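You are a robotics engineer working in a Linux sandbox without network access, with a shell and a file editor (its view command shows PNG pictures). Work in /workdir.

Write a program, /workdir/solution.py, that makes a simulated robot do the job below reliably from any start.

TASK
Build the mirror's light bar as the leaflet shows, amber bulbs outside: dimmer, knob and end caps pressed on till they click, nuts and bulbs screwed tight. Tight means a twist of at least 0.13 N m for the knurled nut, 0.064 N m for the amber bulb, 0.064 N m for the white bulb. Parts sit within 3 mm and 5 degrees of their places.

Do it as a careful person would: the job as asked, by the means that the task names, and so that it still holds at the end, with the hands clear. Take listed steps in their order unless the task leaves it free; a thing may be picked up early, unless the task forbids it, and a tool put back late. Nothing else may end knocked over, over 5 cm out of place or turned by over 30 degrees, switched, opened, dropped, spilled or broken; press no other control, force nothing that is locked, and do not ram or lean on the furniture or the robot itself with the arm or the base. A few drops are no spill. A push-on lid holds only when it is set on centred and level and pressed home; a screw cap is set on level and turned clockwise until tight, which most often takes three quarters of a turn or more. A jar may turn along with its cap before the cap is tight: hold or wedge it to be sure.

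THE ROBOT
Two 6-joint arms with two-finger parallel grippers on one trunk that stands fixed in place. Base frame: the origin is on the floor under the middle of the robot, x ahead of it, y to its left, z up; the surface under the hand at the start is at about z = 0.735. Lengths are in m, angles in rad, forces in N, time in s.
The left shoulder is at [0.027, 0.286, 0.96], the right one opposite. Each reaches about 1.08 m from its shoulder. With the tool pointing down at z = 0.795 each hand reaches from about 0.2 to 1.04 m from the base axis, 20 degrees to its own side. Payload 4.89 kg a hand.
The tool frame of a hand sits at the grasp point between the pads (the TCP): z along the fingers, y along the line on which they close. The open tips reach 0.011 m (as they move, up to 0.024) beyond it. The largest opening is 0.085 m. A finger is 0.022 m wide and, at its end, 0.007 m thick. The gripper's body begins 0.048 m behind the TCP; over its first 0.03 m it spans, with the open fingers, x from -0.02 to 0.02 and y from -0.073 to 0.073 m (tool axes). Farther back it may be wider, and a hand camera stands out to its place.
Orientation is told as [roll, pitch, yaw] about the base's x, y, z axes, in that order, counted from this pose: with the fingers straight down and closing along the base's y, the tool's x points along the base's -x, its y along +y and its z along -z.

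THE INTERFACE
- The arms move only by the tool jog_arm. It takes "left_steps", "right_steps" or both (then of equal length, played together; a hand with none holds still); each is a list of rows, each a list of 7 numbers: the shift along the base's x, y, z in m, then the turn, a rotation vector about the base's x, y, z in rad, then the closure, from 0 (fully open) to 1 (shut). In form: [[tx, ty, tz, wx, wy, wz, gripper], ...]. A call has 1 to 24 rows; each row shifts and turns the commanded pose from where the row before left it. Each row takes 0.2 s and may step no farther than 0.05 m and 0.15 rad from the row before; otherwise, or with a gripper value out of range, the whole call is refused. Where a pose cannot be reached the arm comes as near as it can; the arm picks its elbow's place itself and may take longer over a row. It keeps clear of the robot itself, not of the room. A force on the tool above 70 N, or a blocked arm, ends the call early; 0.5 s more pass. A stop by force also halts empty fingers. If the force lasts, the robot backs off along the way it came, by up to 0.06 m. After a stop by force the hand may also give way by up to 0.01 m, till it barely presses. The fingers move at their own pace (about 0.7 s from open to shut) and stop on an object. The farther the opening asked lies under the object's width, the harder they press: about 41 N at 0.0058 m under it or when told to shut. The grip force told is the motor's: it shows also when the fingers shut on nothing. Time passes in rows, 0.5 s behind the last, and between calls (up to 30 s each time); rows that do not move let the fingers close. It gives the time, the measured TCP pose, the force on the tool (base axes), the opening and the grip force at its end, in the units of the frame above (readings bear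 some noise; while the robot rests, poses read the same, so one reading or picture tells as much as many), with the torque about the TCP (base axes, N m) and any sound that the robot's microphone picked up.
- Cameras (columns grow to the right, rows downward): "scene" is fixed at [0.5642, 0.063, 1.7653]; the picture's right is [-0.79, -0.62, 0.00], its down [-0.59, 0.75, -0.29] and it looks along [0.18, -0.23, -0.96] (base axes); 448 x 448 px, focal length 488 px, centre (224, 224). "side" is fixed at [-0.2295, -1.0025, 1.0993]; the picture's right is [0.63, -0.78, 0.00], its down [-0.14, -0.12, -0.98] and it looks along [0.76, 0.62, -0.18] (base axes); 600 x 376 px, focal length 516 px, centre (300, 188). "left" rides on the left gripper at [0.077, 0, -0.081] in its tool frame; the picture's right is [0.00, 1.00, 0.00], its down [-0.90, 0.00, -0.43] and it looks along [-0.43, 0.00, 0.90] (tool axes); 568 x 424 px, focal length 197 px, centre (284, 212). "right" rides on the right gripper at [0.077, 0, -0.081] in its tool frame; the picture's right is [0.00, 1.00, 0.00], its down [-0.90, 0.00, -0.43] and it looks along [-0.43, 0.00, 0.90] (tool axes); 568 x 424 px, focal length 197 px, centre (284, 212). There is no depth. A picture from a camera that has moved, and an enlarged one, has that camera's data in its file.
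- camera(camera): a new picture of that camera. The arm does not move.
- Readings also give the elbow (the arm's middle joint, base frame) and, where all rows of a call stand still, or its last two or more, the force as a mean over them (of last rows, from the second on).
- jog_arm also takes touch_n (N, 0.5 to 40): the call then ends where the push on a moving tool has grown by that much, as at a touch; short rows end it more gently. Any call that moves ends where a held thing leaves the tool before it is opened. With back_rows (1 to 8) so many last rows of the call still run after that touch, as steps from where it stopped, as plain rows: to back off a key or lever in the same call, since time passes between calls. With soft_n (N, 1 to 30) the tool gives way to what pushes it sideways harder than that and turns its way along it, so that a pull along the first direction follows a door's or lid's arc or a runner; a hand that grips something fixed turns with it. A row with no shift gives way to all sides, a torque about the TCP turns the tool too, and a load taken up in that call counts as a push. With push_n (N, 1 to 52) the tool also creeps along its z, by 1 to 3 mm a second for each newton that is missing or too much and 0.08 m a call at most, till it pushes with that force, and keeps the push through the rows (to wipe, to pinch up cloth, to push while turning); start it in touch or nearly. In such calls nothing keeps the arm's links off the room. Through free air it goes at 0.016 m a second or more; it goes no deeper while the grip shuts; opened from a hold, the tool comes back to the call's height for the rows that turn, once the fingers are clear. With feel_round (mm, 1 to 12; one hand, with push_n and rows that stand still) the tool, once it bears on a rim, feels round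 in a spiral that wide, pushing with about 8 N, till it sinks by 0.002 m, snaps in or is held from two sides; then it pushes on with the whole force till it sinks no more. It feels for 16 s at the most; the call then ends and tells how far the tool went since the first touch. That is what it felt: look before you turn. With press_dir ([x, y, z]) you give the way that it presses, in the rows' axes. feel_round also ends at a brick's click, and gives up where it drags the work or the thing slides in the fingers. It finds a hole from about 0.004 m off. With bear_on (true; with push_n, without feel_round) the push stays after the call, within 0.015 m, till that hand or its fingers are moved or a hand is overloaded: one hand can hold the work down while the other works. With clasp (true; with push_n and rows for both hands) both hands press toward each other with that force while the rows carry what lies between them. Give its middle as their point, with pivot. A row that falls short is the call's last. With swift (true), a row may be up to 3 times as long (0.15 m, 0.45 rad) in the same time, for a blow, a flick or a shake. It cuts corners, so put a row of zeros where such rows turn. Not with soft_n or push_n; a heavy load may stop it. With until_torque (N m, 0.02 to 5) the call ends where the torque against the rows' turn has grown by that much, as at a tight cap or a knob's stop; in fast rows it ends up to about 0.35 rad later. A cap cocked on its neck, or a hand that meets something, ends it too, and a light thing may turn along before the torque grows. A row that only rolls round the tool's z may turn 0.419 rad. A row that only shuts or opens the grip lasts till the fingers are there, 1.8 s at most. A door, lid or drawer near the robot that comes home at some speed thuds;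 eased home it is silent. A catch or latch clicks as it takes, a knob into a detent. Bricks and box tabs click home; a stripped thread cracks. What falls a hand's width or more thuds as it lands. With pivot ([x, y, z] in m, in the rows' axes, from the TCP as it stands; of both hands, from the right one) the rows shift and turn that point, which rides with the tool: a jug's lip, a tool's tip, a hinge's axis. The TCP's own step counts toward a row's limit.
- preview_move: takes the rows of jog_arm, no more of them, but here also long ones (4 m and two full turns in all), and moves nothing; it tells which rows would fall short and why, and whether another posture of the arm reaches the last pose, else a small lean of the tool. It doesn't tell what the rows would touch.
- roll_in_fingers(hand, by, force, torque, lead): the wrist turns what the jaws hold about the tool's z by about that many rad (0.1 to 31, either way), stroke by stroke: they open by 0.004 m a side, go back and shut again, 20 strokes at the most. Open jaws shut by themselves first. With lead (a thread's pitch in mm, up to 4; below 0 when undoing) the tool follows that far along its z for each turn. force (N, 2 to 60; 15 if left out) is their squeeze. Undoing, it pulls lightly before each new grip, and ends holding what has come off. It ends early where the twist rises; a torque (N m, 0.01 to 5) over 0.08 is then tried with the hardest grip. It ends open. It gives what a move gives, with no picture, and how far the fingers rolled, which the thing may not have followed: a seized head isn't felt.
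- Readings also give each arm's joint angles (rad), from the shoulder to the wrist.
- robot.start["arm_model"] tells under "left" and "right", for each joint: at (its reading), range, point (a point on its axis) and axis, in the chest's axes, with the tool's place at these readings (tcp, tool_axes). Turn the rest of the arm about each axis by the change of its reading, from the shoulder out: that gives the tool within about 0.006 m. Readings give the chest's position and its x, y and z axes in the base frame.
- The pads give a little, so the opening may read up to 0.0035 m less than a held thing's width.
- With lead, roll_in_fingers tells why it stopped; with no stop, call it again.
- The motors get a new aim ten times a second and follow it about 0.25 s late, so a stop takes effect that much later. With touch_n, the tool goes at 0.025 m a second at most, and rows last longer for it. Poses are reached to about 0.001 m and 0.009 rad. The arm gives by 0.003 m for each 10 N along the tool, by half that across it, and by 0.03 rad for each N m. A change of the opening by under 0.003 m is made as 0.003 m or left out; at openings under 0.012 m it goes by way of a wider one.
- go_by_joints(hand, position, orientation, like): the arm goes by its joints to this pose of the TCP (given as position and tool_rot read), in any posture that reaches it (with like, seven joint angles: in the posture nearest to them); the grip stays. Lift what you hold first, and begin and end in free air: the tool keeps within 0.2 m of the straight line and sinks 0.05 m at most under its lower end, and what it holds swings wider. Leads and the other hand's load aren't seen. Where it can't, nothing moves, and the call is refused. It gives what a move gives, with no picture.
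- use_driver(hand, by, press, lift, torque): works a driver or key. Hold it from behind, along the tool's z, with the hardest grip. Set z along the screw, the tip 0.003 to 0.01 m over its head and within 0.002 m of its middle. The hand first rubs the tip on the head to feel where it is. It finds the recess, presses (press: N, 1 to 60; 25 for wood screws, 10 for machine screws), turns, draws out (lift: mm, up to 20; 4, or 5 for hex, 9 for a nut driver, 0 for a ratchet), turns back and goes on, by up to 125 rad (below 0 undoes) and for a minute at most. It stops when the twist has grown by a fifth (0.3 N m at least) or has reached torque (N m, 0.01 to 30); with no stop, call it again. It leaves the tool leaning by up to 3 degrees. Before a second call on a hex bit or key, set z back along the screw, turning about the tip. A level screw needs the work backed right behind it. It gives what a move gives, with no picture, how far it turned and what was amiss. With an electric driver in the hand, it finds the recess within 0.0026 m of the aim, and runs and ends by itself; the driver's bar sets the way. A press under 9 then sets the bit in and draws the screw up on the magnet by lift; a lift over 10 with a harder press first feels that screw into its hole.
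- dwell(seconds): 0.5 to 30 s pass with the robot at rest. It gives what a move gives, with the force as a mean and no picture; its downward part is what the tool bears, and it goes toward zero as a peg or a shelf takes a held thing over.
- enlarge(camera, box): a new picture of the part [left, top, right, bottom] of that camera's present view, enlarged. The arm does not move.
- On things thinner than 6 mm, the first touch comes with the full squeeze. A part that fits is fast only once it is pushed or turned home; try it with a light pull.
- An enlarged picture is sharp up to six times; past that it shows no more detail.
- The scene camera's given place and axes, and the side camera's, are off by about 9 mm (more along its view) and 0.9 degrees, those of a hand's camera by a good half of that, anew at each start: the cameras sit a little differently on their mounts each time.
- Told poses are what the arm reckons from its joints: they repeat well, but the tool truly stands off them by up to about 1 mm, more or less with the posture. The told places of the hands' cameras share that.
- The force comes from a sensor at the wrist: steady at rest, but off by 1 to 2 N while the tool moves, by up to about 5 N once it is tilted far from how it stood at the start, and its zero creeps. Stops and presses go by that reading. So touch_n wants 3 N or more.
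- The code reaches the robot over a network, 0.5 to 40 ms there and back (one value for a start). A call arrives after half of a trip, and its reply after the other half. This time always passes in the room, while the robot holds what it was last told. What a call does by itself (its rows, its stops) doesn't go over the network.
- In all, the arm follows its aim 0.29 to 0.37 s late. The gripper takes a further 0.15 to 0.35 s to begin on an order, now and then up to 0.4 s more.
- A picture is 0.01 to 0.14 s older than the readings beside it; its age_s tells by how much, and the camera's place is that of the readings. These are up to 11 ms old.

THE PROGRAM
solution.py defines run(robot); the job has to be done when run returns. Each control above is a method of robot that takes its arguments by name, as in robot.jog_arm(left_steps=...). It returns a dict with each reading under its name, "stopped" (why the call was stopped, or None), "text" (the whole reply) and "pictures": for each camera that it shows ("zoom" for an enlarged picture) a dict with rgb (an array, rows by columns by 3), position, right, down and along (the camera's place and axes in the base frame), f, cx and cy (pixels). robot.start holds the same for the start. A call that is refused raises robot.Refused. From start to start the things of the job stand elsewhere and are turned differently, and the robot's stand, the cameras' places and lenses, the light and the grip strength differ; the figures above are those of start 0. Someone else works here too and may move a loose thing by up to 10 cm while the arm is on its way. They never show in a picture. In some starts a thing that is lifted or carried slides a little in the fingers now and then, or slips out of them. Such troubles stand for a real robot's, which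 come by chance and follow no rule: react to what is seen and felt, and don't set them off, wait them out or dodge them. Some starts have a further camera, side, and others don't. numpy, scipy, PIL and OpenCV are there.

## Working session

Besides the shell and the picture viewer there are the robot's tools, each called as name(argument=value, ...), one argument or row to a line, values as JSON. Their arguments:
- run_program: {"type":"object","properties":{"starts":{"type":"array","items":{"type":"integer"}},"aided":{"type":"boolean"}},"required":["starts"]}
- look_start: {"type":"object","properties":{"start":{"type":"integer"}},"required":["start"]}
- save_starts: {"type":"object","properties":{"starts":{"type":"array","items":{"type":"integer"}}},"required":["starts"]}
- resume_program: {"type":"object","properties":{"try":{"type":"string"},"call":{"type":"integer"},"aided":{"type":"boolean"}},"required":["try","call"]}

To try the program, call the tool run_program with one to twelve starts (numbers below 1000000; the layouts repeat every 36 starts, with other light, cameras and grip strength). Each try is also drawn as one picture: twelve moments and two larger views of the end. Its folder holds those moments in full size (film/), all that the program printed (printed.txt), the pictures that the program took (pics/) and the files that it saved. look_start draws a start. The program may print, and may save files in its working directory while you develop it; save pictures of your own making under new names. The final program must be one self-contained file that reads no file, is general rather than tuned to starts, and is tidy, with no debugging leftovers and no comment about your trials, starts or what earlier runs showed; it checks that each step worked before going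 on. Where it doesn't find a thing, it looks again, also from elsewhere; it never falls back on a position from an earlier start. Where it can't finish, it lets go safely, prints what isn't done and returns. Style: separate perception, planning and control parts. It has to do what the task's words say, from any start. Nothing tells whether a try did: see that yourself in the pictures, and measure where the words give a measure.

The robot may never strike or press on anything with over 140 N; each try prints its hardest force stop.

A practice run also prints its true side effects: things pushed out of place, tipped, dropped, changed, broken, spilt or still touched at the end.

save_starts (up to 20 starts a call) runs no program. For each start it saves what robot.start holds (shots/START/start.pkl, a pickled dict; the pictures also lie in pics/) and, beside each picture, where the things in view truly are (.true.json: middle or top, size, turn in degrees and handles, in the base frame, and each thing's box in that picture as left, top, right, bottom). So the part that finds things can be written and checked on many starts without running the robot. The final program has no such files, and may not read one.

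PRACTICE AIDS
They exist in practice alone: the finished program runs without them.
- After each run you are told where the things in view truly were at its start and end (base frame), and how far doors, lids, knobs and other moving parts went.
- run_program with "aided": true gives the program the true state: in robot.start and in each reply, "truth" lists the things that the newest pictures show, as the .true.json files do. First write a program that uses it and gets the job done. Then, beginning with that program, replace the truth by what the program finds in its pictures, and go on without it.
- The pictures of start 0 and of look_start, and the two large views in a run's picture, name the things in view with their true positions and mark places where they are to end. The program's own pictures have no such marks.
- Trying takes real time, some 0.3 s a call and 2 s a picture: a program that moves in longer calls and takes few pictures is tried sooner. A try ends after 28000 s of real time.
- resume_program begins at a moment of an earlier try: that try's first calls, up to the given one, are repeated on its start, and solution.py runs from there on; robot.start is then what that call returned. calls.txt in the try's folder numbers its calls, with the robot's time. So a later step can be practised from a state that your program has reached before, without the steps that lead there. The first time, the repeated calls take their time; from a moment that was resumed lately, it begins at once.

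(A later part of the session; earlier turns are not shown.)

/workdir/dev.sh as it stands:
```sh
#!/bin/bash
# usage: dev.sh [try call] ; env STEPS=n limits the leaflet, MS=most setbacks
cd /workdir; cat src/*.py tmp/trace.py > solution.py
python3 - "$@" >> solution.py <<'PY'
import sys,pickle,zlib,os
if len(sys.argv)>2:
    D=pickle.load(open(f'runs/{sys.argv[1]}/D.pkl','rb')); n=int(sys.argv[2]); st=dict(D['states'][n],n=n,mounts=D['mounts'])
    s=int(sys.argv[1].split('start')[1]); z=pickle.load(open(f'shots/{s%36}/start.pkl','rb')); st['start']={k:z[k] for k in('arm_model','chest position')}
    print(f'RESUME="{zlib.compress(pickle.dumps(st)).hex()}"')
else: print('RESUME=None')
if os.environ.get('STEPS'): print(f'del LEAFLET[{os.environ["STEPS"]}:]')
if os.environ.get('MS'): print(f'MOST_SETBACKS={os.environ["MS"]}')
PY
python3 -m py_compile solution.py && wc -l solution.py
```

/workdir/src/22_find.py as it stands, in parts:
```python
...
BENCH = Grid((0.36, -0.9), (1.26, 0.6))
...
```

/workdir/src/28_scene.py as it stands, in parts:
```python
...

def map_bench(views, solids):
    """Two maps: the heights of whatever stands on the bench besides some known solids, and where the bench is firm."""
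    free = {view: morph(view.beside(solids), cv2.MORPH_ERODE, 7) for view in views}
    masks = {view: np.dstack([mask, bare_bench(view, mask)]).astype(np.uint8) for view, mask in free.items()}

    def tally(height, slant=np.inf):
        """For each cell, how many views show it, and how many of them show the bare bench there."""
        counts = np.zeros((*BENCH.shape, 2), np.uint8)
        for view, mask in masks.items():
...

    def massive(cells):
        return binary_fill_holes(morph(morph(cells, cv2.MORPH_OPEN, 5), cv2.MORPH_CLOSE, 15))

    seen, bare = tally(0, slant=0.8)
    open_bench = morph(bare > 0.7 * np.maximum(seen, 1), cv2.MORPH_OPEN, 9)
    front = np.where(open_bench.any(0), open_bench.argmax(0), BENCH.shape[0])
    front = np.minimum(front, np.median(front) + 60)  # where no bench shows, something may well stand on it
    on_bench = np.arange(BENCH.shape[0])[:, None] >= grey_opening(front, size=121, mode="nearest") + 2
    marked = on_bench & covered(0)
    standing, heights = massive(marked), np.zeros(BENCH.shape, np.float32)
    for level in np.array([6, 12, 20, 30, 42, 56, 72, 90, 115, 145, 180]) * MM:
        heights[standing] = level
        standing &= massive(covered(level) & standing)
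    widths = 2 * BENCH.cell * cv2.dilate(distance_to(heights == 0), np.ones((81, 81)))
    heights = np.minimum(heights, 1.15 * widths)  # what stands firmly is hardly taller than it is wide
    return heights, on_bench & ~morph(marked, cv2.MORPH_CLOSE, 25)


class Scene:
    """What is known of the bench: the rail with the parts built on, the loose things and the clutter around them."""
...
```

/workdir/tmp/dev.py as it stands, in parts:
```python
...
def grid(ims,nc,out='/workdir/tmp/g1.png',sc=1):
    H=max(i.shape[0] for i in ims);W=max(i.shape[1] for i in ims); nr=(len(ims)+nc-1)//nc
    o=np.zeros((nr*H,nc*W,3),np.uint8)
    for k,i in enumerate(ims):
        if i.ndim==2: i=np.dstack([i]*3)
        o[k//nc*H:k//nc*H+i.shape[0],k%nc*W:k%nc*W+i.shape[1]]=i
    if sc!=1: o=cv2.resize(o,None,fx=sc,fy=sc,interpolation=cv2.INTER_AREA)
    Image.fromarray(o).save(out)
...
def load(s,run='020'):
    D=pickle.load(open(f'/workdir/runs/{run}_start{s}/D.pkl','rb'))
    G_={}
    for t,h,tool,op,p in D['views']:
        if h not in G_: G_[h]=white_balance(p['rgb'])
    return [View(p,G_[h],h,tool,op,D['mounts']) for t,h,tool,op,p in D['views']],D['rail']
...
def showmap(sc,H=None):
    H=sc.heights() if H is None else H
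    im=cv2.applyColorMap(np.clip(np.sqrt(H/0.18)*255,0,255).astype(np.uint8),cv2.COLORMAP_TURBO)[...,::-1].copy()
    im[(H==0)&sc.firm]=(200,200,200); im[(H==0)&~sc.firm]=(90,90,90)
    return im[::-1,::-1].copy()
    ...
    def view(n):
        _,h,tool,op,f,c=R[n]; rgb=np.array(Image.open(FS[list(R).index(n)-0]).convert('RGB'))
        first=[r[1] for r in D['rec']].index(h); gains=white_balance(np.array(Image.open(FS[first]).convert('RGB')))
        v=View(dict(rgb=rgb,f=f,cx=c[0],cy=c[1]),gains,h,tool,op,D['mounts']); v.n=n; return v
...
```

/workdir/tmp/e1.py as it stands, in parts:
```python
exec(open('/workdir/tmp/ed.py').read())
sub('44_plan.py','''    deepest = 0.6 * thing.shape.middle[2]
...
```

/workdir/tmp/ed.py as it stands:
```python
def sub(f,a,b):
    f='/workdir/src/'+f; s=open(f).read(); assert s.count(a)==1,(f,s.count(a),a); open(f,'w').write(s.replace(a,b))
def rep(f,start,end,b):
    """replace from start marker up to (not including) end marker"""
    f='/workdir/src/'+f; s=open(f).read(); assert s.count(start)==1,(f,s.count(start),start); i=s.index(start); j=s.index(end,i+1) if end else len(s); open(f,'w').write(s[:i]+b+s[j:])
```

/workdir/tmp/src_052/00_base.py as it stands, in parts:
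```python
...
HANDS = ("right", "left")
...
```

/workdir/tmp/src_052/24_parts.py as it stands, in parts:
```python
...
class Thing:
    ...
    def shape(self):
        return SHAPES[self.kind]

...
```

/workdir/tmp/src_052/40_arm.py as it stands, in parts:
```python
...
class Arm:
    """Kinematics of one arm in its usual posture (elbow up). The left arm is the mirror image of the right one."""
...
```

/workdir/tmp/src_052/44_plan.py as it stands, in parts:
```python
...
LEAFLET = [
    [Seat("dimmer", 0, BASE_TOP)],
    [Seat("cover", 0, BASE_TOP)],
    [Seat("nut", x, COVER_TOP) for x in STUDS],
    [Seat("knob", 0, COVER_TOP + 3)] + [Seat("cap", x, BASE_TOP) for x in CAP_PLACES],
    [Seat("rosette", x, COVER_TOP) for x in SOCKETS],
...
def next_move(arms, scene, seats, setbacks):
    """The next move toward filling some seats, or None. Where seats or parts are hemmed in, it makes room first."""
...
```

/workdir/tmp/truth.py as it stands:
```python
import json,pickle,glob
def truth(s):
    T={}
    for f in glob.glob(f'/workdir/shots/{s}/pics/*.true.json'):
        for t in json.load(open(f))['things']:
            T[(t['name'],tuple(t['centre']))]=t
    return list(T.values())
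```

View /workdir/tmp/g1.png

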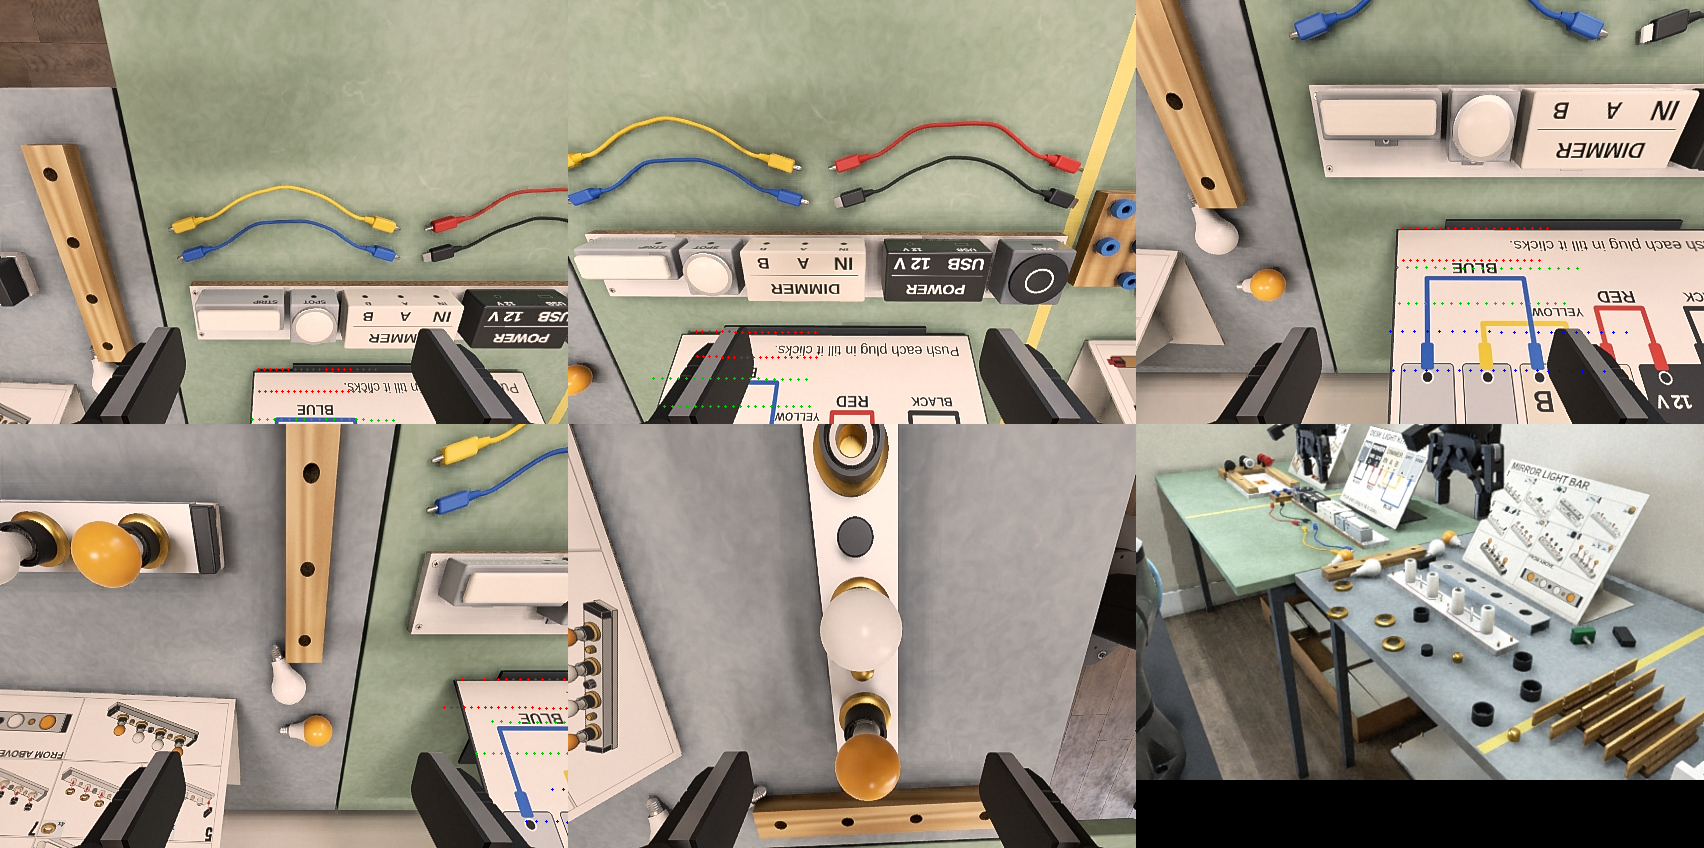

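```bash
cd /workdir && python3 - <<'E'
from PIL import Image
a=Image.open('runs/053_start76/pics/000_scene.png').convert('RGB').resize((896,896),Image.BICUBIC); b=Image.open('runs/053_start76/pics/000_side.png').convert('RGB').crop((150,0,600,250)).resize((900,500),Image.BICUBIC)
o=Image.new('RGB',(1796,896)); o.paste(a,(0,0)); o.paste(b,(896,0)); o.save('tmp/g1.png')
E
cat runs/053_start76/pics/000_scene.json runs/053_start76/pics/000_side.json | tr -d ' \n'
```

```text
{"position":[0.3415,-0.1598,1.8113],"right":[-0.0858,-0.9963,0.0],"down":[-0.9697,0.0835,-0.2294],"along":[0.2286,-0.0197,-0.9733],"f":486.7,"cx":224.0,"cy":224.0,"age_s":0.098}{"position":[0.139,-0.9512,1.2447],"right":[0.8301,-0.5576,0.0],"down":[-0.2643,-0.3934,-0.8805],"along":[0.491,0.7309,-0.474],"f":495.0,"cx":300.0,"cy":188.0,"age_s":0.09}
```

View /workdir/tmp/g1.png

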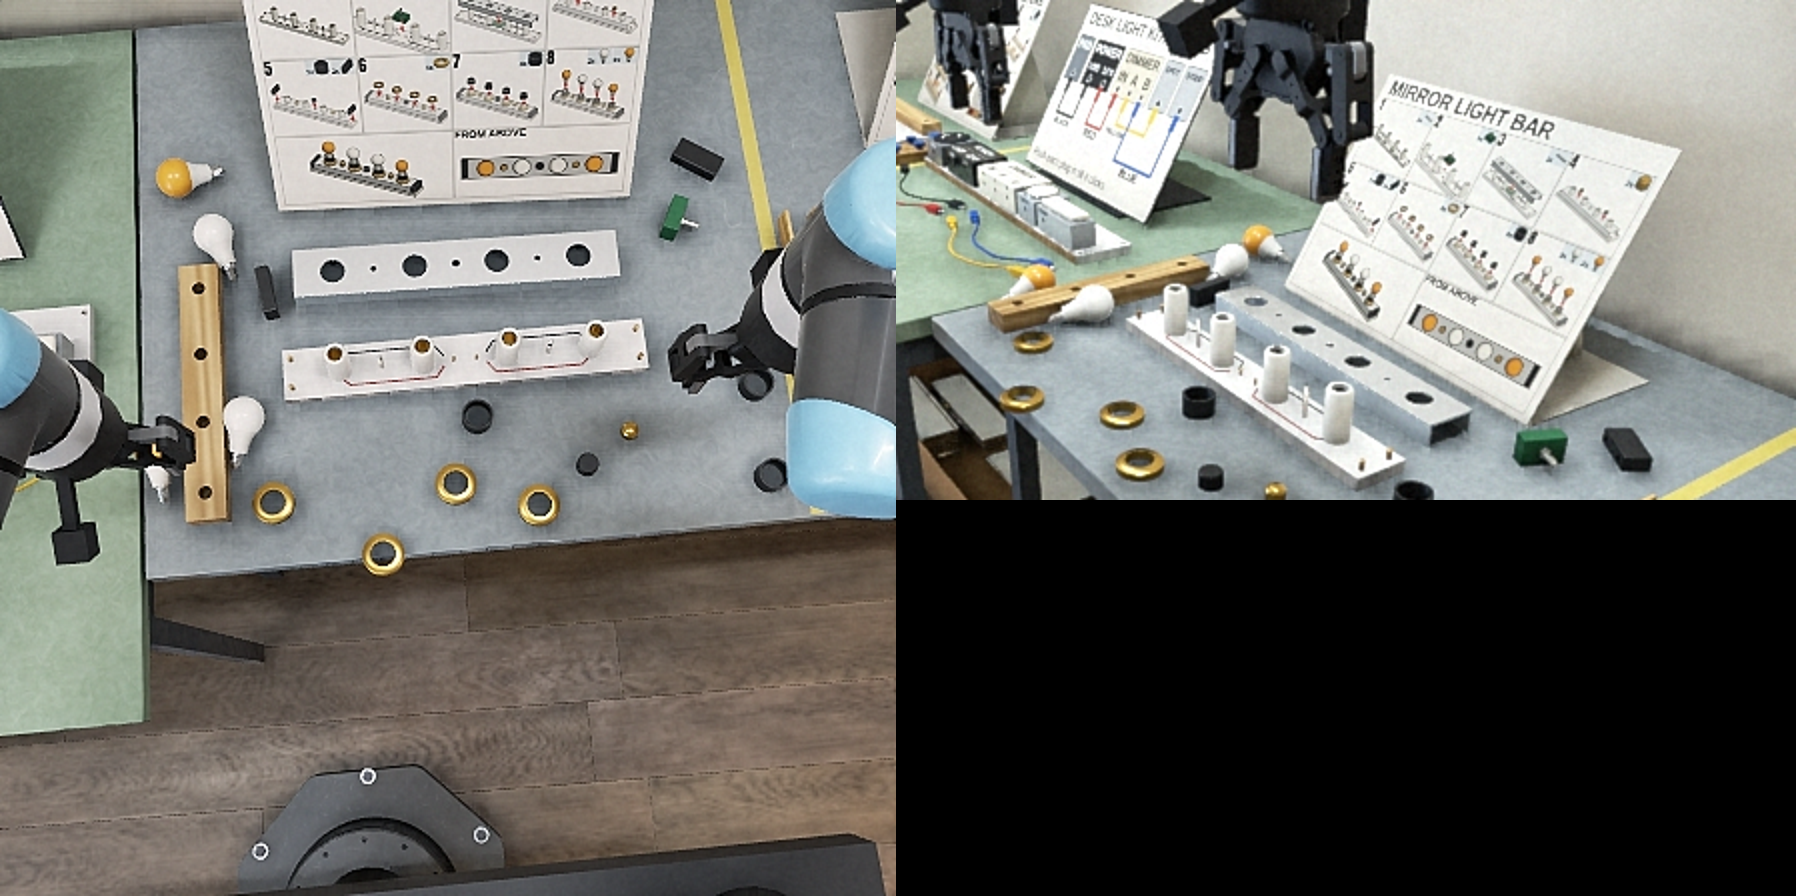

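```bash
cd /workdir && python3 - <<'E'
import json,numpy as np
c=json.load(open('runs/053_start76/pics/000_side.json')); o=np.array(c['position'])
def ray(u,v):
    u=(u-896)/2+150; v=v/2
    return np.array(c['right'])*(u-c['cx'])/c['f']+np.array(c['down'])*(v-c['cy'])/c['f']+np.array(c['along'])
def on(u,v,k,val): r=ray(u,v); return o+r*(val-o[k])/r[k]
for nm,b,t in (('own right',(1533,425),(1680,150)),('own left',(1287,285),(1390,74)),('next left',(1027,162),(1090,5))):
    B=on(*b,2,0.735); T=on(*t,1,B[1]); print(nm,B.round(3),T.round(3),(T-B).round(3))
print(on(1145,222,2,0.735))
E
```

```text
own right [ 0.888 -0.438  0.735] [ 1.036 -0.438  0.989] [0.148 0.    0.254]
own left [ 0.906 -0.023  0.735] [ 1.058 -0.023  0.988] [0.152 0.    0.253]
next left [0.869 0.686 0.735] [1.014 0.686 0.993] [0.144 0.    0.258]
[0.87905144 0.29013763 0.735     ]
```

```bash
cd /workdir && cat > tmp/e.py <<'E'
exec(open('/workdir/tmp/ed.py').read())
sub('28_scene.py','''def map_bench(views, solids):''','''def with_overhangs(heights):
    """A map of heights in which all wide, tall things may be leaflets that lean back, with their tops out of view."""
    wide = cv2.morphologyEx((heights > 0.14).astype(np.uint8), cv2.MORPH_OPEN, np.ones((1, 101)))
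    feet, heights = (cv2.dilate(wide, np.ones((1, 31))) > 0) & (heights > 0), heights.copy()
    for back in range(1, 80):
        heights[back:] = np.maximum(heights[back:], feet[:-back] * min(0.015 + 1.8 * back * BENCH.cell, 0.27))
    return heights


def map_bench(views, solids):''')
sub('28_scene.py','    return heights, on_bench &','    return with_overhangs(heights), on_bench &')
E
python3 tmp/e.py
cat > tmp/m1.py <<'E'
exec(open('/workdir/tmp/dev.py').read())
import zlib
ims=[]
names=[os.path.basename(os.path.dirname(f)) for f in sorted(glob.glob('runs/04[3-6]*/D.pkl'))]
for name in names:
    D=pickle.load(open(f'runs/{name}/D.pkl','rb')); st=D['states'][sorted(D['states'])[1]]
    sc=Scene(); sc.rail=st['rail']; sc.loose=[Thing(*a) for a in st['loose']]; sc.clutter,sc.firm=pickle.loads(zlib.decompress(st['maps']))
    new=with_overhangs(sc.clutter); im=showmap(sc); ch=(new>sc.clutter+0.01)[::-1,::-1]; im[ch]=(im[ch]*0.5+np.array([127,0,127])).astype(np.uint8); ims.append(im)
grid(ims,4,sc=0.55)
E
python3 tmp/m1.py
```

```text
(no output)
```

View /workdir/tmp/g1.png

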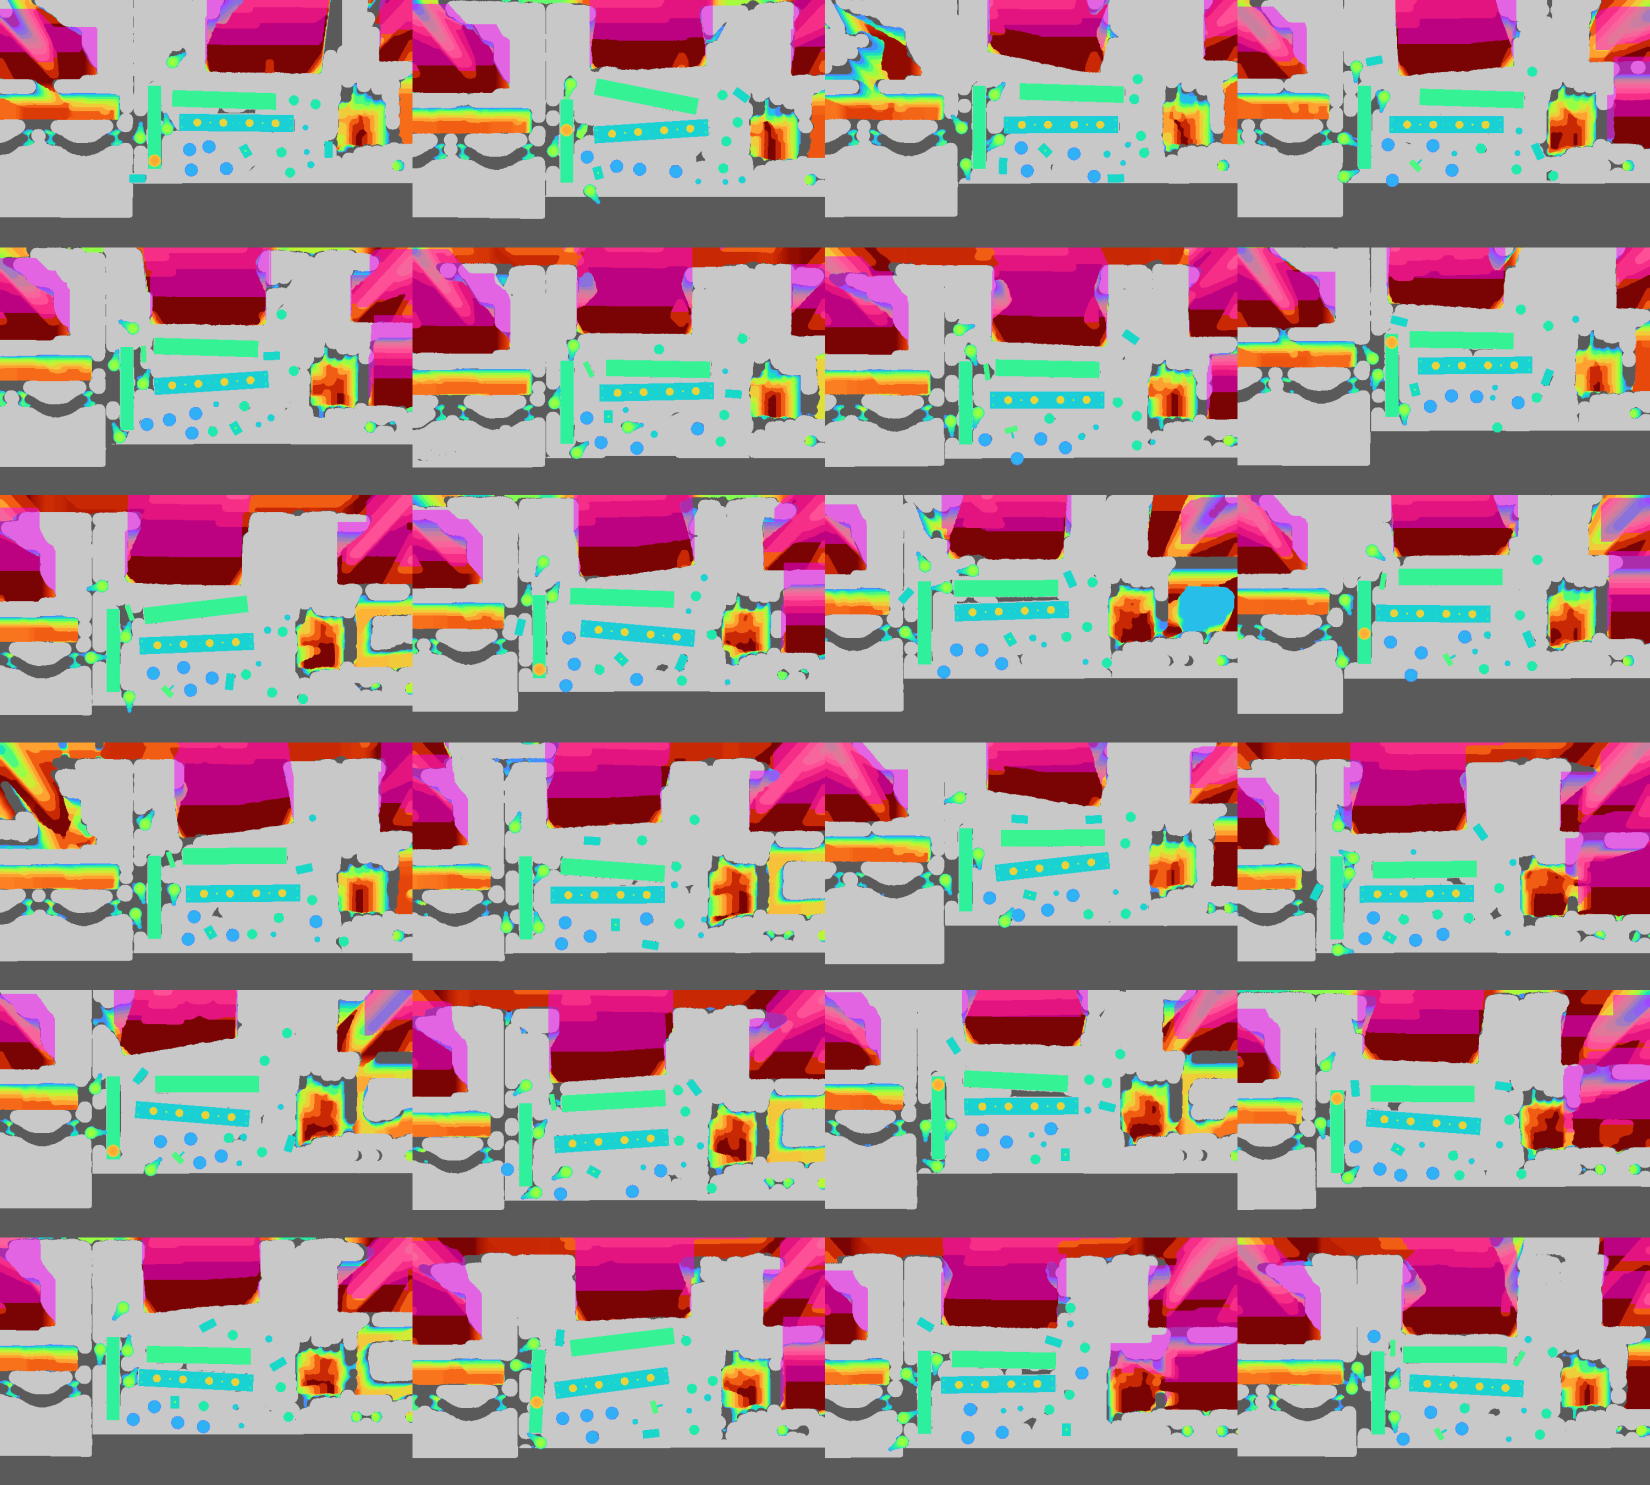

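```bash
cd /workdir && cat > tmp/e.py <<'E'
exec(open('/workdir/tmp/ed.py').read())
rep('28_scene.py','def with_overhangs(heights):','def map_bench(views, solids):','''def with_overhangs(heights, at_back):
    """A map of heights in which the tall things at the back are leaflets that lean over, their tops out of view."""
    tall, across = ((heights > 0.11) & at_back).astype(np.uint8), np.ones((1, 31))
    feet = (cv2.dilate(cv2.morphologyEx(tall, cv2.MORPH_OPEN, across), across) > 0) & (heights > 0)
    heights = heights.copy()
    for back in range(1, 80):
        heights[back:] = np.maximum(heights[back:], feet[:-back] * min(0.015 + 1.8 * back * BENCH.cell, 0.27))
    return heights


''')
sub('28_scene.py','''    on_bench = np.arange(BENCH.shape[0])[:, None] >= grey_opening(front, size=121, mode="nearest") + 2
''','''    rows = np.arange(BENCH.shape[0])[:, None]
    on_bench, at_back = rows >= grey_opening(front, size=121, mode="nearest") + 2, rows > np.median(front) + 175
''')
sub('28_scene.py','with_overhangs(heights), on','with_overhangs(heights, at_back), on')
E
python3 tmp/e.py
sed -i 's/new=with_overhangs(sc.clutter)/new=with_overhangs(sc.clutter,np.arange(450)[:,None]>np.median(sc.firm.argmax(0))-2+175)/' tmp/m1.py; python3 tmp/m1.py
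```

```text
(no output)
```

View /workdir/tmp/g1.png

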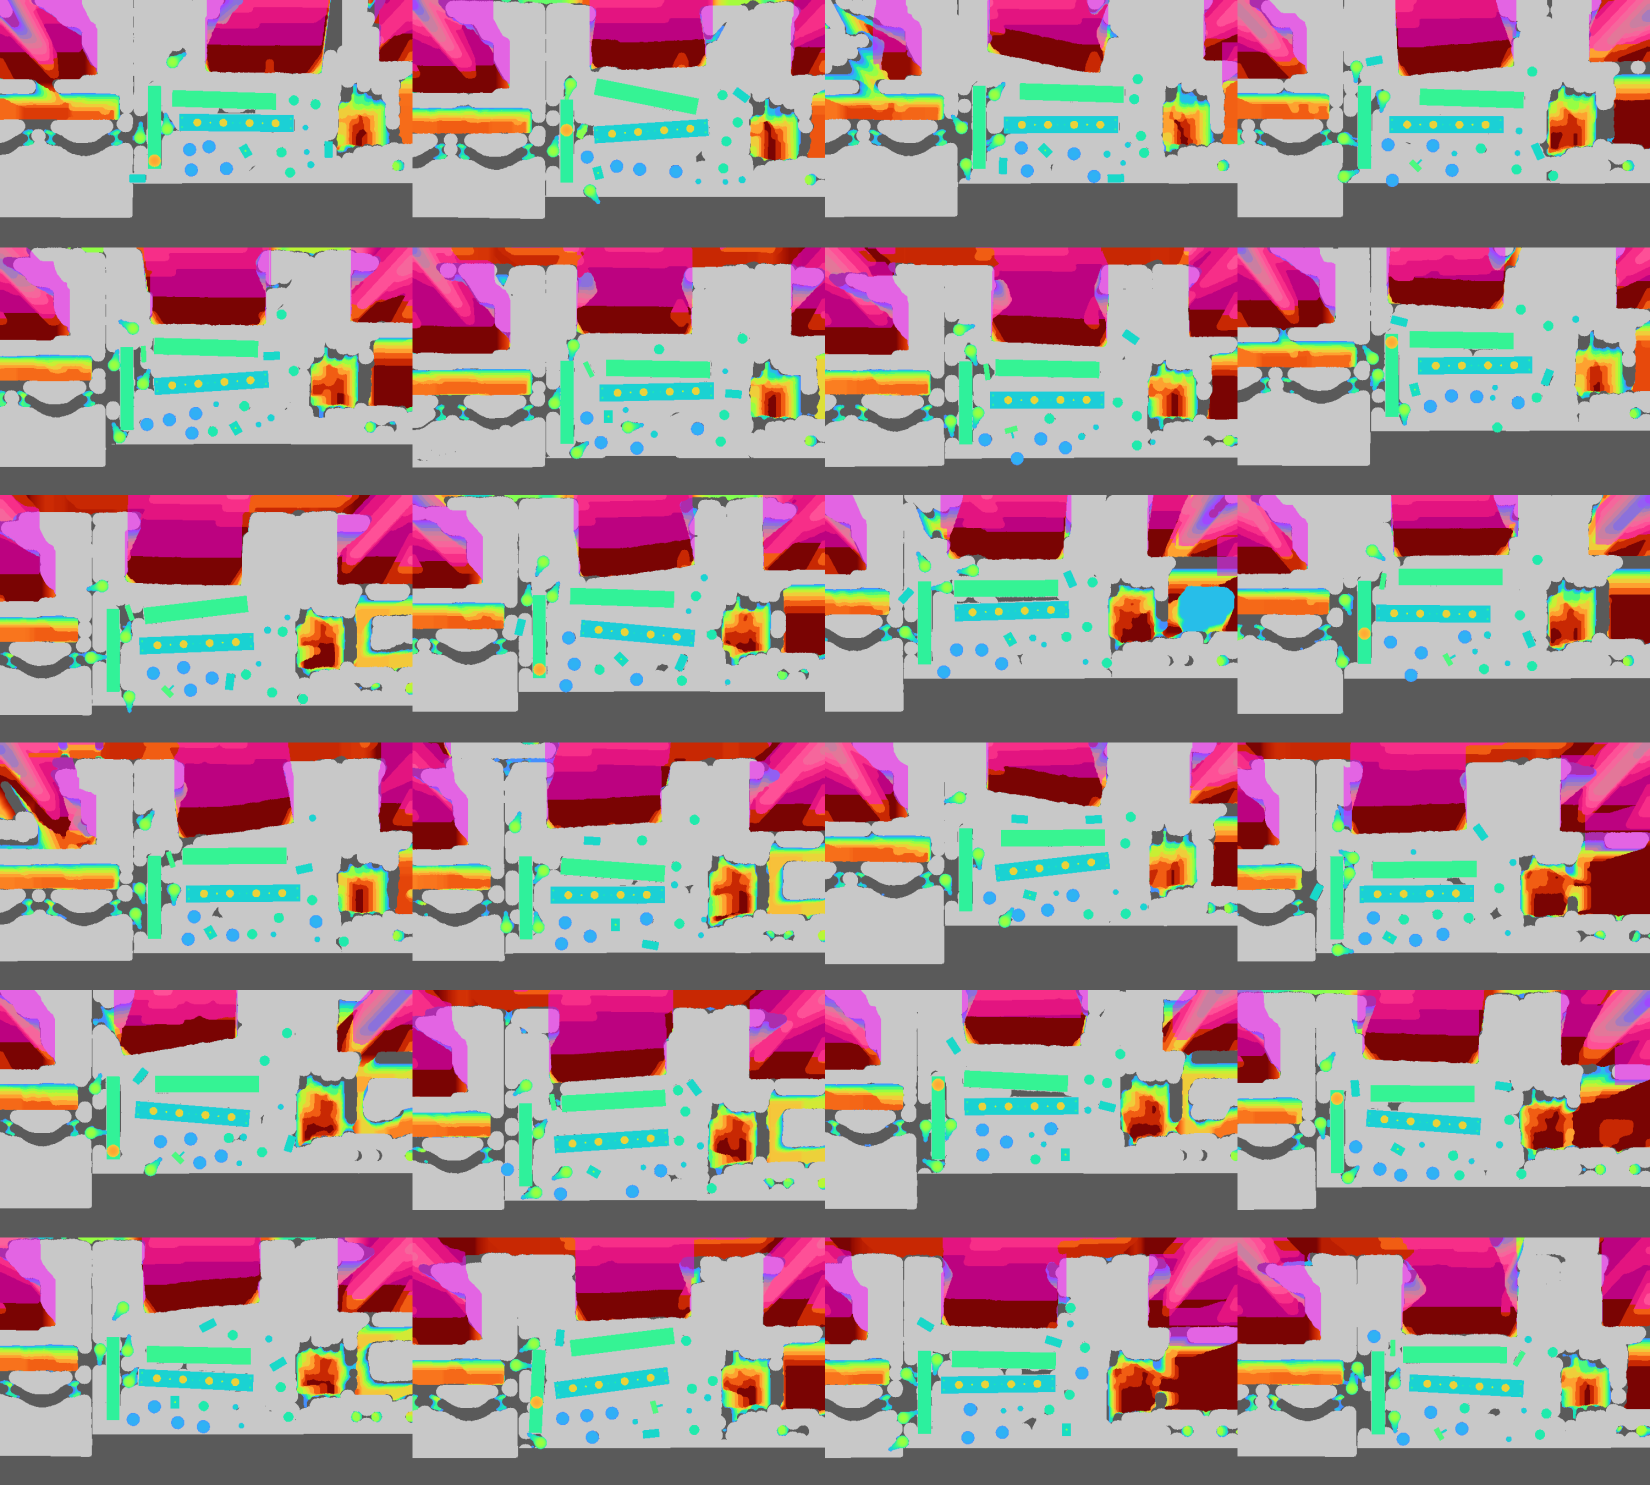

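```bash
cd /workdir && cat > tmp/p2.py <<'E'
exec(open('/workdir/tmp/dev.py').read())
import zlib, multiprocessing as mp
cv2.setNumThreads(1)
def job(name):
    D=pickle.load(open(f'runs/{name}/D.pkl','rb')); st=D['states'][sorted(D['states'])[1]]; res=[]
    z=pickle.load(open('shots/0/start.pkl','rb')); arms={h:Arm(z,h) for h in HANDS}
    for new in (0,1):
        sc=Scene(); sc.rail=st['rail']; sc.built=[Thing(*a) for a in st['built']]; sc.loose=[Thing(*a) for a in st['loose']]; sc.clutter,sc.firm=pickle.loads(zlib.decompress(st['maps']))
        if new: sc.clutter=with_overhangs(sc.clutter,np.arange(450)[:,None]>np.median(sc.firm.argmax(0))-2+175)
        out=[]
        for step in LEAFLET:
            seats=[s for s in step if (s.kind,s.x) in st['open']]
            for k in range(14):
                if not seats: break
                m=next_move(arms,sc,seats,0)
                if m is None: out.append(f'FAIL{seats[0].kind}'); break
                th=m.thing; out.append(th.kind[:3]+f'{m.hand[0].upper()}{m.cost:.1f}'+('' if m.seat else '>')+('' if sc.caution==1 else f'@{sc.caution}'))
                if m.seat: seats.remove(m.seat); sc.loose.remove(th); sc.built.append(Thing(th.kind,m.seat.pose))
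                else: th.pose=m.goal
        res.append(out)
    a,b=Counter(res[0]),Counter(res[1])
    return f'{name} {len(res[0])}/{len(res[1])} '+(f'{list((a-b).elements())} -> {list((b-a).elements())}' if a!=b else 'same')+' '+' '.join(x for x in res[1] if 'FAIL' in x or '@' in x)
best={}
for f in sorted(glob.glob('runs/0[34]*/D.pkl')):
    name=f.split('/')[1]
    try: S=pickle.load(open(f,'rb'))['states']
    except Exception: continue
    if 0 in S and len(S)>5 and S[sorted(S)[1]]['rail'] is not None and len(S[sorted(S)[1]]['loose'][0])==4: best[int(name.split('start')[1])%36]=name
print(len(best),flush=True)
for r in mp.Pool(2).imap(job,[best[k] for k in sorted(best)]): print(r,flush=True)
E
python3 tmp/p2.py > tmp/p2.out 2>&1; cat tmp/p2.out | tr -d "'"
```

```text
Still running in the background as job /tmp/bash_jobs.1000/1e894465e3a6 (pid 27757).
```

```bash
cd /workdir; cat tmp/p2.out | tr -d "'"; cat /tmp/bash_jobs.1000/1e894465e3a6/rc 2>/dev/null; pgrep -fa p2.py | head
```

```text
36
043_start36 22/22 same 
043_start37 25/25 same 
043_start38 20/20 same 
043_start39 21/21 same 
044_start40 22/22 same 
044_start41 24/24 same 
044_start42 22/22 same 
044_start43 23/23 same 
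035_start44 25/25 same 
044_start45 23/23 same 
044_start46 23/23 same ambL3.0>@0.62
045_start83 21/21 same 
045_start84 23/23 same 
045_start85 23/23 same ambL5.3>@0.62
045_start86 23/23 [ambL2.7] -> [ambL4.0] 
036_start87 26/26 same 
036_start88 28/28 same 
043_start125 21/21 same FAILcap
045_start90 22/22 same sleR2.0@0.62
045_start91 22/22 same 
042_start92 24/24 same 
046_start93 22/22 same 
046_start94 23/23 same 
046_start95 23/23 same 
049_start96 5/5 same 
046_start97 23/23 same 
046_start98 20/20 same 
042_start63 22/22 same 
035_start64 22/22 same 
035_start65 24/24 same 
042_start66 22/22 same 
043_start103 22/22 same whiL4.4@0.4
034_start68 21/21 same 
034_start69 22/22 same 
035_start70 24/24 same 
042_start71 22/22 same 
0
```

```bash
cd /workdir && ./dev.sh
```

```text
2520 solution.py
```

run_program(
  starts=[76,70,39],
)

```text
start 76: the program ran to its end; ended at 1759 s after 523 calls; force stops 0; side effects: none; picture: runs/054_start76/film.png
truly, at the start (base frame, m): lamp rail middle [0.705, -0.21, 0.77], turned -90.0 degrees; steel cover middle [0.819, -0.21, 0.748], turned -91.0 degrees; brass rosette middle [0.561, 0.017, 0.74], turned -69.0 degrees; lamp sleeve middle [0.637, -0.217, 0.746], turned 86.0 degrees; brass rosette middle [0.493, -0.1, 0.74], turned -59.0 degrees; lamp sleeve middle [0.539, -0.535, 0.746], turned 116.0 degrees; brass rosette middle [0.564, -0.186, 0.74], turned -37.0 degrees; lamp sleeve middle [0.646, -0.536, 0.746], turned 152.0 degrees; brass rosette middle [0.531, -0.275, 0.74], turned 15.0 degrees; lamp sleeve middle [0.695, -0.466, 0.746], turned -82.0 degrees; dimmer module middle [0.852, -0.482, 0.75], turned -26.0 degrees; knurled nut middle [0.552, -0.593, 0.743], turned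 105.0 degrees; end cap middle [0.807, 0.01, 0.749], turned -82.0 degrees; knurled nut middle [0.606, -0.386, 0.743], turned -114.0 degrees; end cap middle [0.934, -0.514, 0.743], turned -36.0 degrees; dimmer knob middle [0.571, -0.334, 0.743], turned 10.0 degrees
truly, at the end (base frame, m): lamp rail middle [0.705, -0.212, 0.77], turned -90.0 degrees; steel cover middle [0.706, -0.212, 0.763], turned -90.0 degrees; brass rosette middle [0.705, -0.069, 0.781], turned 82.0 degrees; lamp sleeve middle [0.705, -0.069, 0.797], turned 27.0 degrees; brass rosette middle [0.705, -0.164, 0.781], turned -137.0 degrees; lamp sleeve middle [0.705, -0.259, 0.797], turned 135.0 degrees; brass rosette middle [0.704, -0.259, 0.781], turned 97.0 degrees; lamp sleeve middle [0.705, -0.354, 0.797], turned 153.0 degrees; brass rosette middle [0.705, -0.354, 0.781], turned 16.0 degrees; lamp sleeve middle [0.705, -0.164, 0.797], turned 10.0 degrees; dimmer module middle [0.706, -0.212, 0.77], turned -90.0 degrees; knurled nut middle [0.705, -0.307, 0.784], turned -156.0 degrees; end cap middle [0.706, -0.015, 0.764], turned -90.0 degrees; knurled nut middle [0.706, -0.117, 0.784], turned -114.0 degrees; end cap middle [0.704, -0.41, 0.764], turned -90.0 degrees; dimmer knob middle [0.706, -0.212, 0.787], turned 17.0 degrees
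The light bar is built.

start 70: the program ran to its end; ended at 1891 s after 561 calls; force stops 0; side effects: none; picture: runs/054_start70/film.png
truly, at the start (base frame, m): lamp rail middle [0.789, -0.288, 0.77], turned -91.0 degrees; steel cover middle [0.87, -0.26, 0.748], turned -90.0 degrees; brass rosette middle [0.59, -0.057, 0.74], turned 67.0 degrees; lamp sleeve middle [0.621, -0.5, 0.746], turned -7.0 degrees; brass rosette middle [0.589, -0.24, 0.74], turned 138.0 degrees; lamp sleeve middle [0.64, -0.434, 0.746], turned -2.0 degrees; brass rosette middle [0.686, -0.185, 0.74], turned 78.0 degrees; lamp sleeve middle [0.591, -0.613, 0.746], turned 131.0 degrees; brass rosette middle [0.708, -0.401, 0.74], turned -158.0 degrees; lamp sleeve middle [0.872, -0.589, 0.746], turned 52.0 degrees; dimmer module middle [0.701, -0.533, 0.75], turned 4.0 degrees; knurled nut middle [0.602, -0.366, 0.743], turned -24.0 degrees; end cap middle [0.955, 0.007, 0.743], turned 136.0 degrees; knurled nut middle [0.727, -0.471, 0.743], turned -94.0 degrees; end cap middle [0.943, -0.52, 0.743], turned -18.0 degrees; dimmer knob middle [0.936, -0.364, 0.743], turned -40.0 degrees
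truly, at the end (base frame, m): lamp rail middle [0.791, -0.293, 0.77], turned -95.0 degrees; steel cover middle [0.792, -0.294, 0.763], turned -95.0 degrees; brass rosette middle [0.803, -0.151, 0.781], turned -24.0 degrees; lamp sleeve middle [0.796, -0.246, 0.797], turned 105.0 degrees; brass rosette middle [0.788, -0.34, 0.781], turned 72.0 degrees; lamp sleeve middle [0.803, -0.151, 0.797], turned 63.0 degrees; brass rosette middle [0.796, -0.245, 0.781], turned 88.0 degrees; lamp sleeve middle [0.779, -0.435, 0.797], turned 82.0 degrees; brass rosette middle [0.779, -0.435, 0.781], turned -134.0 degrees; lamp sleeve middle [0.787, -0.341, 0.797], turned 138.0 degrees; dimmer module middle [0.792, -0.293, 0.77], turned 85.0 degrees; knurled nut middle [0.8, -0.198, 0.784], turned -100.0 degrees; end cap middle [0.808, -0.096, 0.764], turned -95.0 degrees; knurled nut middle [0.783, -0.388, 0.784], turned 144.0 degrees; end cap middle [0.775, -0.49, 0.764], turned 85.0 degrees; dimmer knob middle [0.792, -0.293, 0.787], turned 50.0 degrees
The light bar is built.

start 39: the program ran to its end; ended at 1712 s after 516 calls; force stops 0; side effects: none; picture: runs/054_start39/film.png
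truly, at the start (base frame, m): lamp rail middle [0.734, -0.289, 0.77], turned -89.0 degrees; steel cover middle [0.818, -0.294, 0.748], turned -91.0 degrees; brass rosette middle [0.55, -0.087, 0.74], turned -107.0 degrees; lamp sleeve middle [0.554, -0.522, 0.746], turned -117.0 degrees; brass rosette middle [0.639, -0.035, 0.74], turned 61.0 degrees; lamp sleeve middle [0.651, -0.535, 0.746], turned 72.0 degrees; brass rosette middle [0.529, -0.217, 0.74], turned 9.0 degrees; lamp sleeve middle [0.928, -0.601, 0.746], turned -39.0 degrees; brass rosette middle [0.6, -0.438, 0.74], turned -99.0 degrees; lamp sleeve middle [0.889, -0.297, 0.746], turned -114.0 degrees; dimmer module middle [0.652, -0.354, 0.75], turned 112.0 degrees; knurled nut middle [0.81, -0.538, 0.743], turned 46.0 degrees; end cap middle [0.816, -0.042, 0.749], turned -65.0 degrees; knurled nut middle [0.668, -0.176, 0.743], turned 163.0 degrees; end cap middle [0.727, -0.568, 0.743], turned 175.0 degrees; dimmer knob middle [0.58, -0.28, 0.743], turned -152.0 degrees
truly, at the end (base frame, m): lamp rail middle [0.735, -0.29, 0.77], turned -89.0 degrees; steel cover middle [0.735, -0.291, 0.763], turned -89.0 degrees; brass rosette middle [0.734, -0.242, 0.781], turned 88.0 degrees; lamp sleeve middle [0.733, -0.243, 0.797], turned -179.0 degrees; brass rosette middle [0.732, -0.147, 0.781], turned 164.0 degrees; lamp sleeve middle [0.735, -0.338, 0.797], turned 58.0 degrees; brass rosette middle [0.735, -0.337, 0.781], turned -8.0 degrees; lamp sleeve middle [0.737, -0.432, 0.797], turned 68.0 degrees; brass rosette middle [0.736, -0.432, 0.781], turned 110.0 degrees; lamp sleeve middle [0.733, -0.147, 0.797], turned -157.0 degrees; dimmer module middle [0.735, -0.29, 0.77], turned -89.0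 degrees; knurled nut middle [0.736, -0.385, 0.784], turned 27.0 degrees; end cap middle [0.732, -0.093, 0.764], turned 91.0 degrees; knurled nut middle [0.733, -0.195, 0.784], turned -145.0 degrees; end cap middle [0.737, -0.488, 0.764], turned 91.0 degrees; dimmer knob middle [0.735, -0.29, 0.787], turned 152.0 degrees
The light bar is built.
```

save_starts(
  starts=[200,201,202,203,204,205,206,207,208,209,210,211,212,213,214,215,216,217,218,219],
)

```text
shots/200: start.pkl, pics/000_scene.true.json, pics/000_right.true.json, pics/000_left.true.json, pics/000_side.true.json
shots/201: start.pkl, pics/000_scene.true.json, pics/000_right.true.json, pics/000_left.true.json, pics/000_side.true.json
shots/202: start.pkl, pics/000_scene.true.json, pics/000_right.true.json, pics/000_left.true.json, pics/000_side.true.json
shots/203: start.pkl, pics/000_scene.true.json, pics/000_right.true.json, pics/000_left.true.json, pics/000_side.true.json
shots/204: start.pkl, pics/000_scene.true.json, pics/000_right.true.json, pics/000_left.true.json, pics/000_side.true.json
shots/205: start.pkl, pics/000_scene.true.json, pics/000_right.true.json, pics/000_left.true.json, pics/000_side.true.json
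shots/206: start.pkl, pics/000_scene.true.json, pics/000_right.true.json, pics/000_left.true.json, pics/000_side.true.json
shots/207: start.pkl, pics/000_scene.true.json, pics/000_right.true.json, pics/000_left.true.json, pics/000_side.true.json
shots/208: start.pkl, pics/000_scene.true.json, pics/000_right.true.json, pics/000_left.true.json, pics/000_side.true.json
shots/209: start.pkl, pics/000_scene.true.json, pics/000_right.true.json, pics/000_left.true.json, pics/000_side.true.json
shots/210: start.pkl, pics/000_scene.true.json, pics/000_right.true.json, pics/000_left.true.json, pics/000_side.true.json
shots/211: start.pkl, pics/000_scene.true.json, pics/000_right.true.json, pics/000_left.true.json, pics/000_side.true.json
shots/212: start.pkl, pics/000_scene.true.json, pics/000_right.true.json, pics/000_left.true.json, pics/000_side.true.json
shots/213: start.pkl, pics/000_scene.true.json, pics/000_right.true.json, pics/000_left.true.json, pics/000_side.true.json
shots/214: start.pkl, pics/000_scene.true.json, pics/000_right.true.json, pics/000_left.true.json, pics/000_side.true.json
shots/215: start.pkl, pics/000_scene.true.json, pics/000_right.true.json, pics/000_left.true.json, pics/000_side.true.json
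shots/216: start.pkl, pics/000_scene.true.json, pics/000_right.true.json, pics/000_left.true.json, pics/000_side.true.json
shots/217: start.pkl, pics/000_scene.true.json, pics/000_right.true.json, pics/000_left.true.json, pics/000_side.true.json
shots/218: start.pkl, pics/000_scene.true.json, pics/000_right.true.json, pics/000_left.true.json, pics/000_side.true.json
shots/219: start.pkl, pics/000_scene.true.json, pics/000_right.true.json, pics/000_left.true.json, pics/000_side.true.json
```

```bash
cd /workdir; df -h /workdir | tail -1; ls shots | wc -l; ls shots/200 shots/200/pics
```

```text
/dev/vda        252G  8.3G   73G  11% /
56
shots/200:
pics
start.pkl

shots/200/pics:
000_left.json
000_left.png
000_left.true.json
000_right.json
000_right.png
000_right.true.json
000_scene.json
000_scene.png
000_scene.true.json
000_side.json
000_side.png
000_side.true.json
```

save_starts(
  starts=[220,221,222,223,224,225,226,227,228,229,230,231,232,233,234,235,236,237,238,239],
)

```text
shots/220: start.pkl, pics/000_scene.true.json, pics/000_right.true.json, pics/000_left.true.json, pics/000_side.true.json
shots/221: start.pkl, pics/000_scene.true.json, pics/000_right.true.json, pics/000_left.true.json, pics/000_side.true.json
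shots/222: start.pkl, pics/000_scene.true.json, pics/000_right.true.json, pics/000_left.true.json, pics/000_side.true.json
shots/223: start.pkl, pics/000_scene.true.json, pics/000_right.true.json, pics/000_left.true.json, pics/000_side.true.json
shots/224: start.pkl, pics/000_scene.true.json, pics/000_right.true.json, pics/000_left.true.json, pics/000_side.true.json
shots/225: start.pkl, pics/000_scene.true.json, pics/000_right.true.json, pics/000_left.true.json, pics/000_side.true.json
shots/226: start.pkl, pics/000_scene.true.json, pics/000_right.true.json, pics/000_left.true.json, pics/000_side.true.json
shots/227: start.pkl, pics/000_scene.true.json, pics/000_right.true.json, pics/000_left.true.json, pics/000_side.true.json
shots/228: start.pkl, pics/000_scene.true.json, pics/000_right.true.json, pics/000_left.true.json, pics/000_side.true.json
shots/229: start.pkl, pics/000_scene.true.json, pics/000_right.true.json, pics/000_left.true.json, pics/000_side.true.json
shots/230: start.pkl, pics/000_scene.true.json, pics/000_right.true.json, pics/000_left.true.json, pics/000_side.true.json
shots/231: start.pkl, pics/000_scene.true.json, pics/000_right.true.json, pics/000_left.true.json, pics/000_side.true.json
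shots/232: start.pkl, pics/000_scene.true.json, pics/000_right.true.json, pics/000_left.true.json, pics/000_side.true.json
shots/233: start.pkl, pics/000_scene.true.json, pics/000_right.true.json, pics/000_left.true.json, pics/000_side.true.json
shots/234: start.pkl, pics/000_scene.true.json, pics/000_right.true.json, pics/000_left.true.json, pics/000_side.true.json
shots/235: start.pkl, pics/000_scene.true.json, pics/000_right.true.json, pics/000_left.true.json, pics/000_side.true.json
shots/236: start.pkl, pics/000_scene.true.json, pics/000_right.true.json, pics/000_left.true.json, pics/000_side.true.json
shots/237: start.pkl, pics/000_scene.true.json, pics/000_right.true.json, pics/000_left.true.json, pics/000_side.true.json
shots/238: start.pkl, pics/000_scene.true.json, pics/000_right.true.json, pics/000_left.true.json, pics/000_side.true.json
shots/239: start.pkl, pics/000_scene.true.json, pics/000_right.true.json, pics/000_left.true.json, pics/000_side.true.json
```

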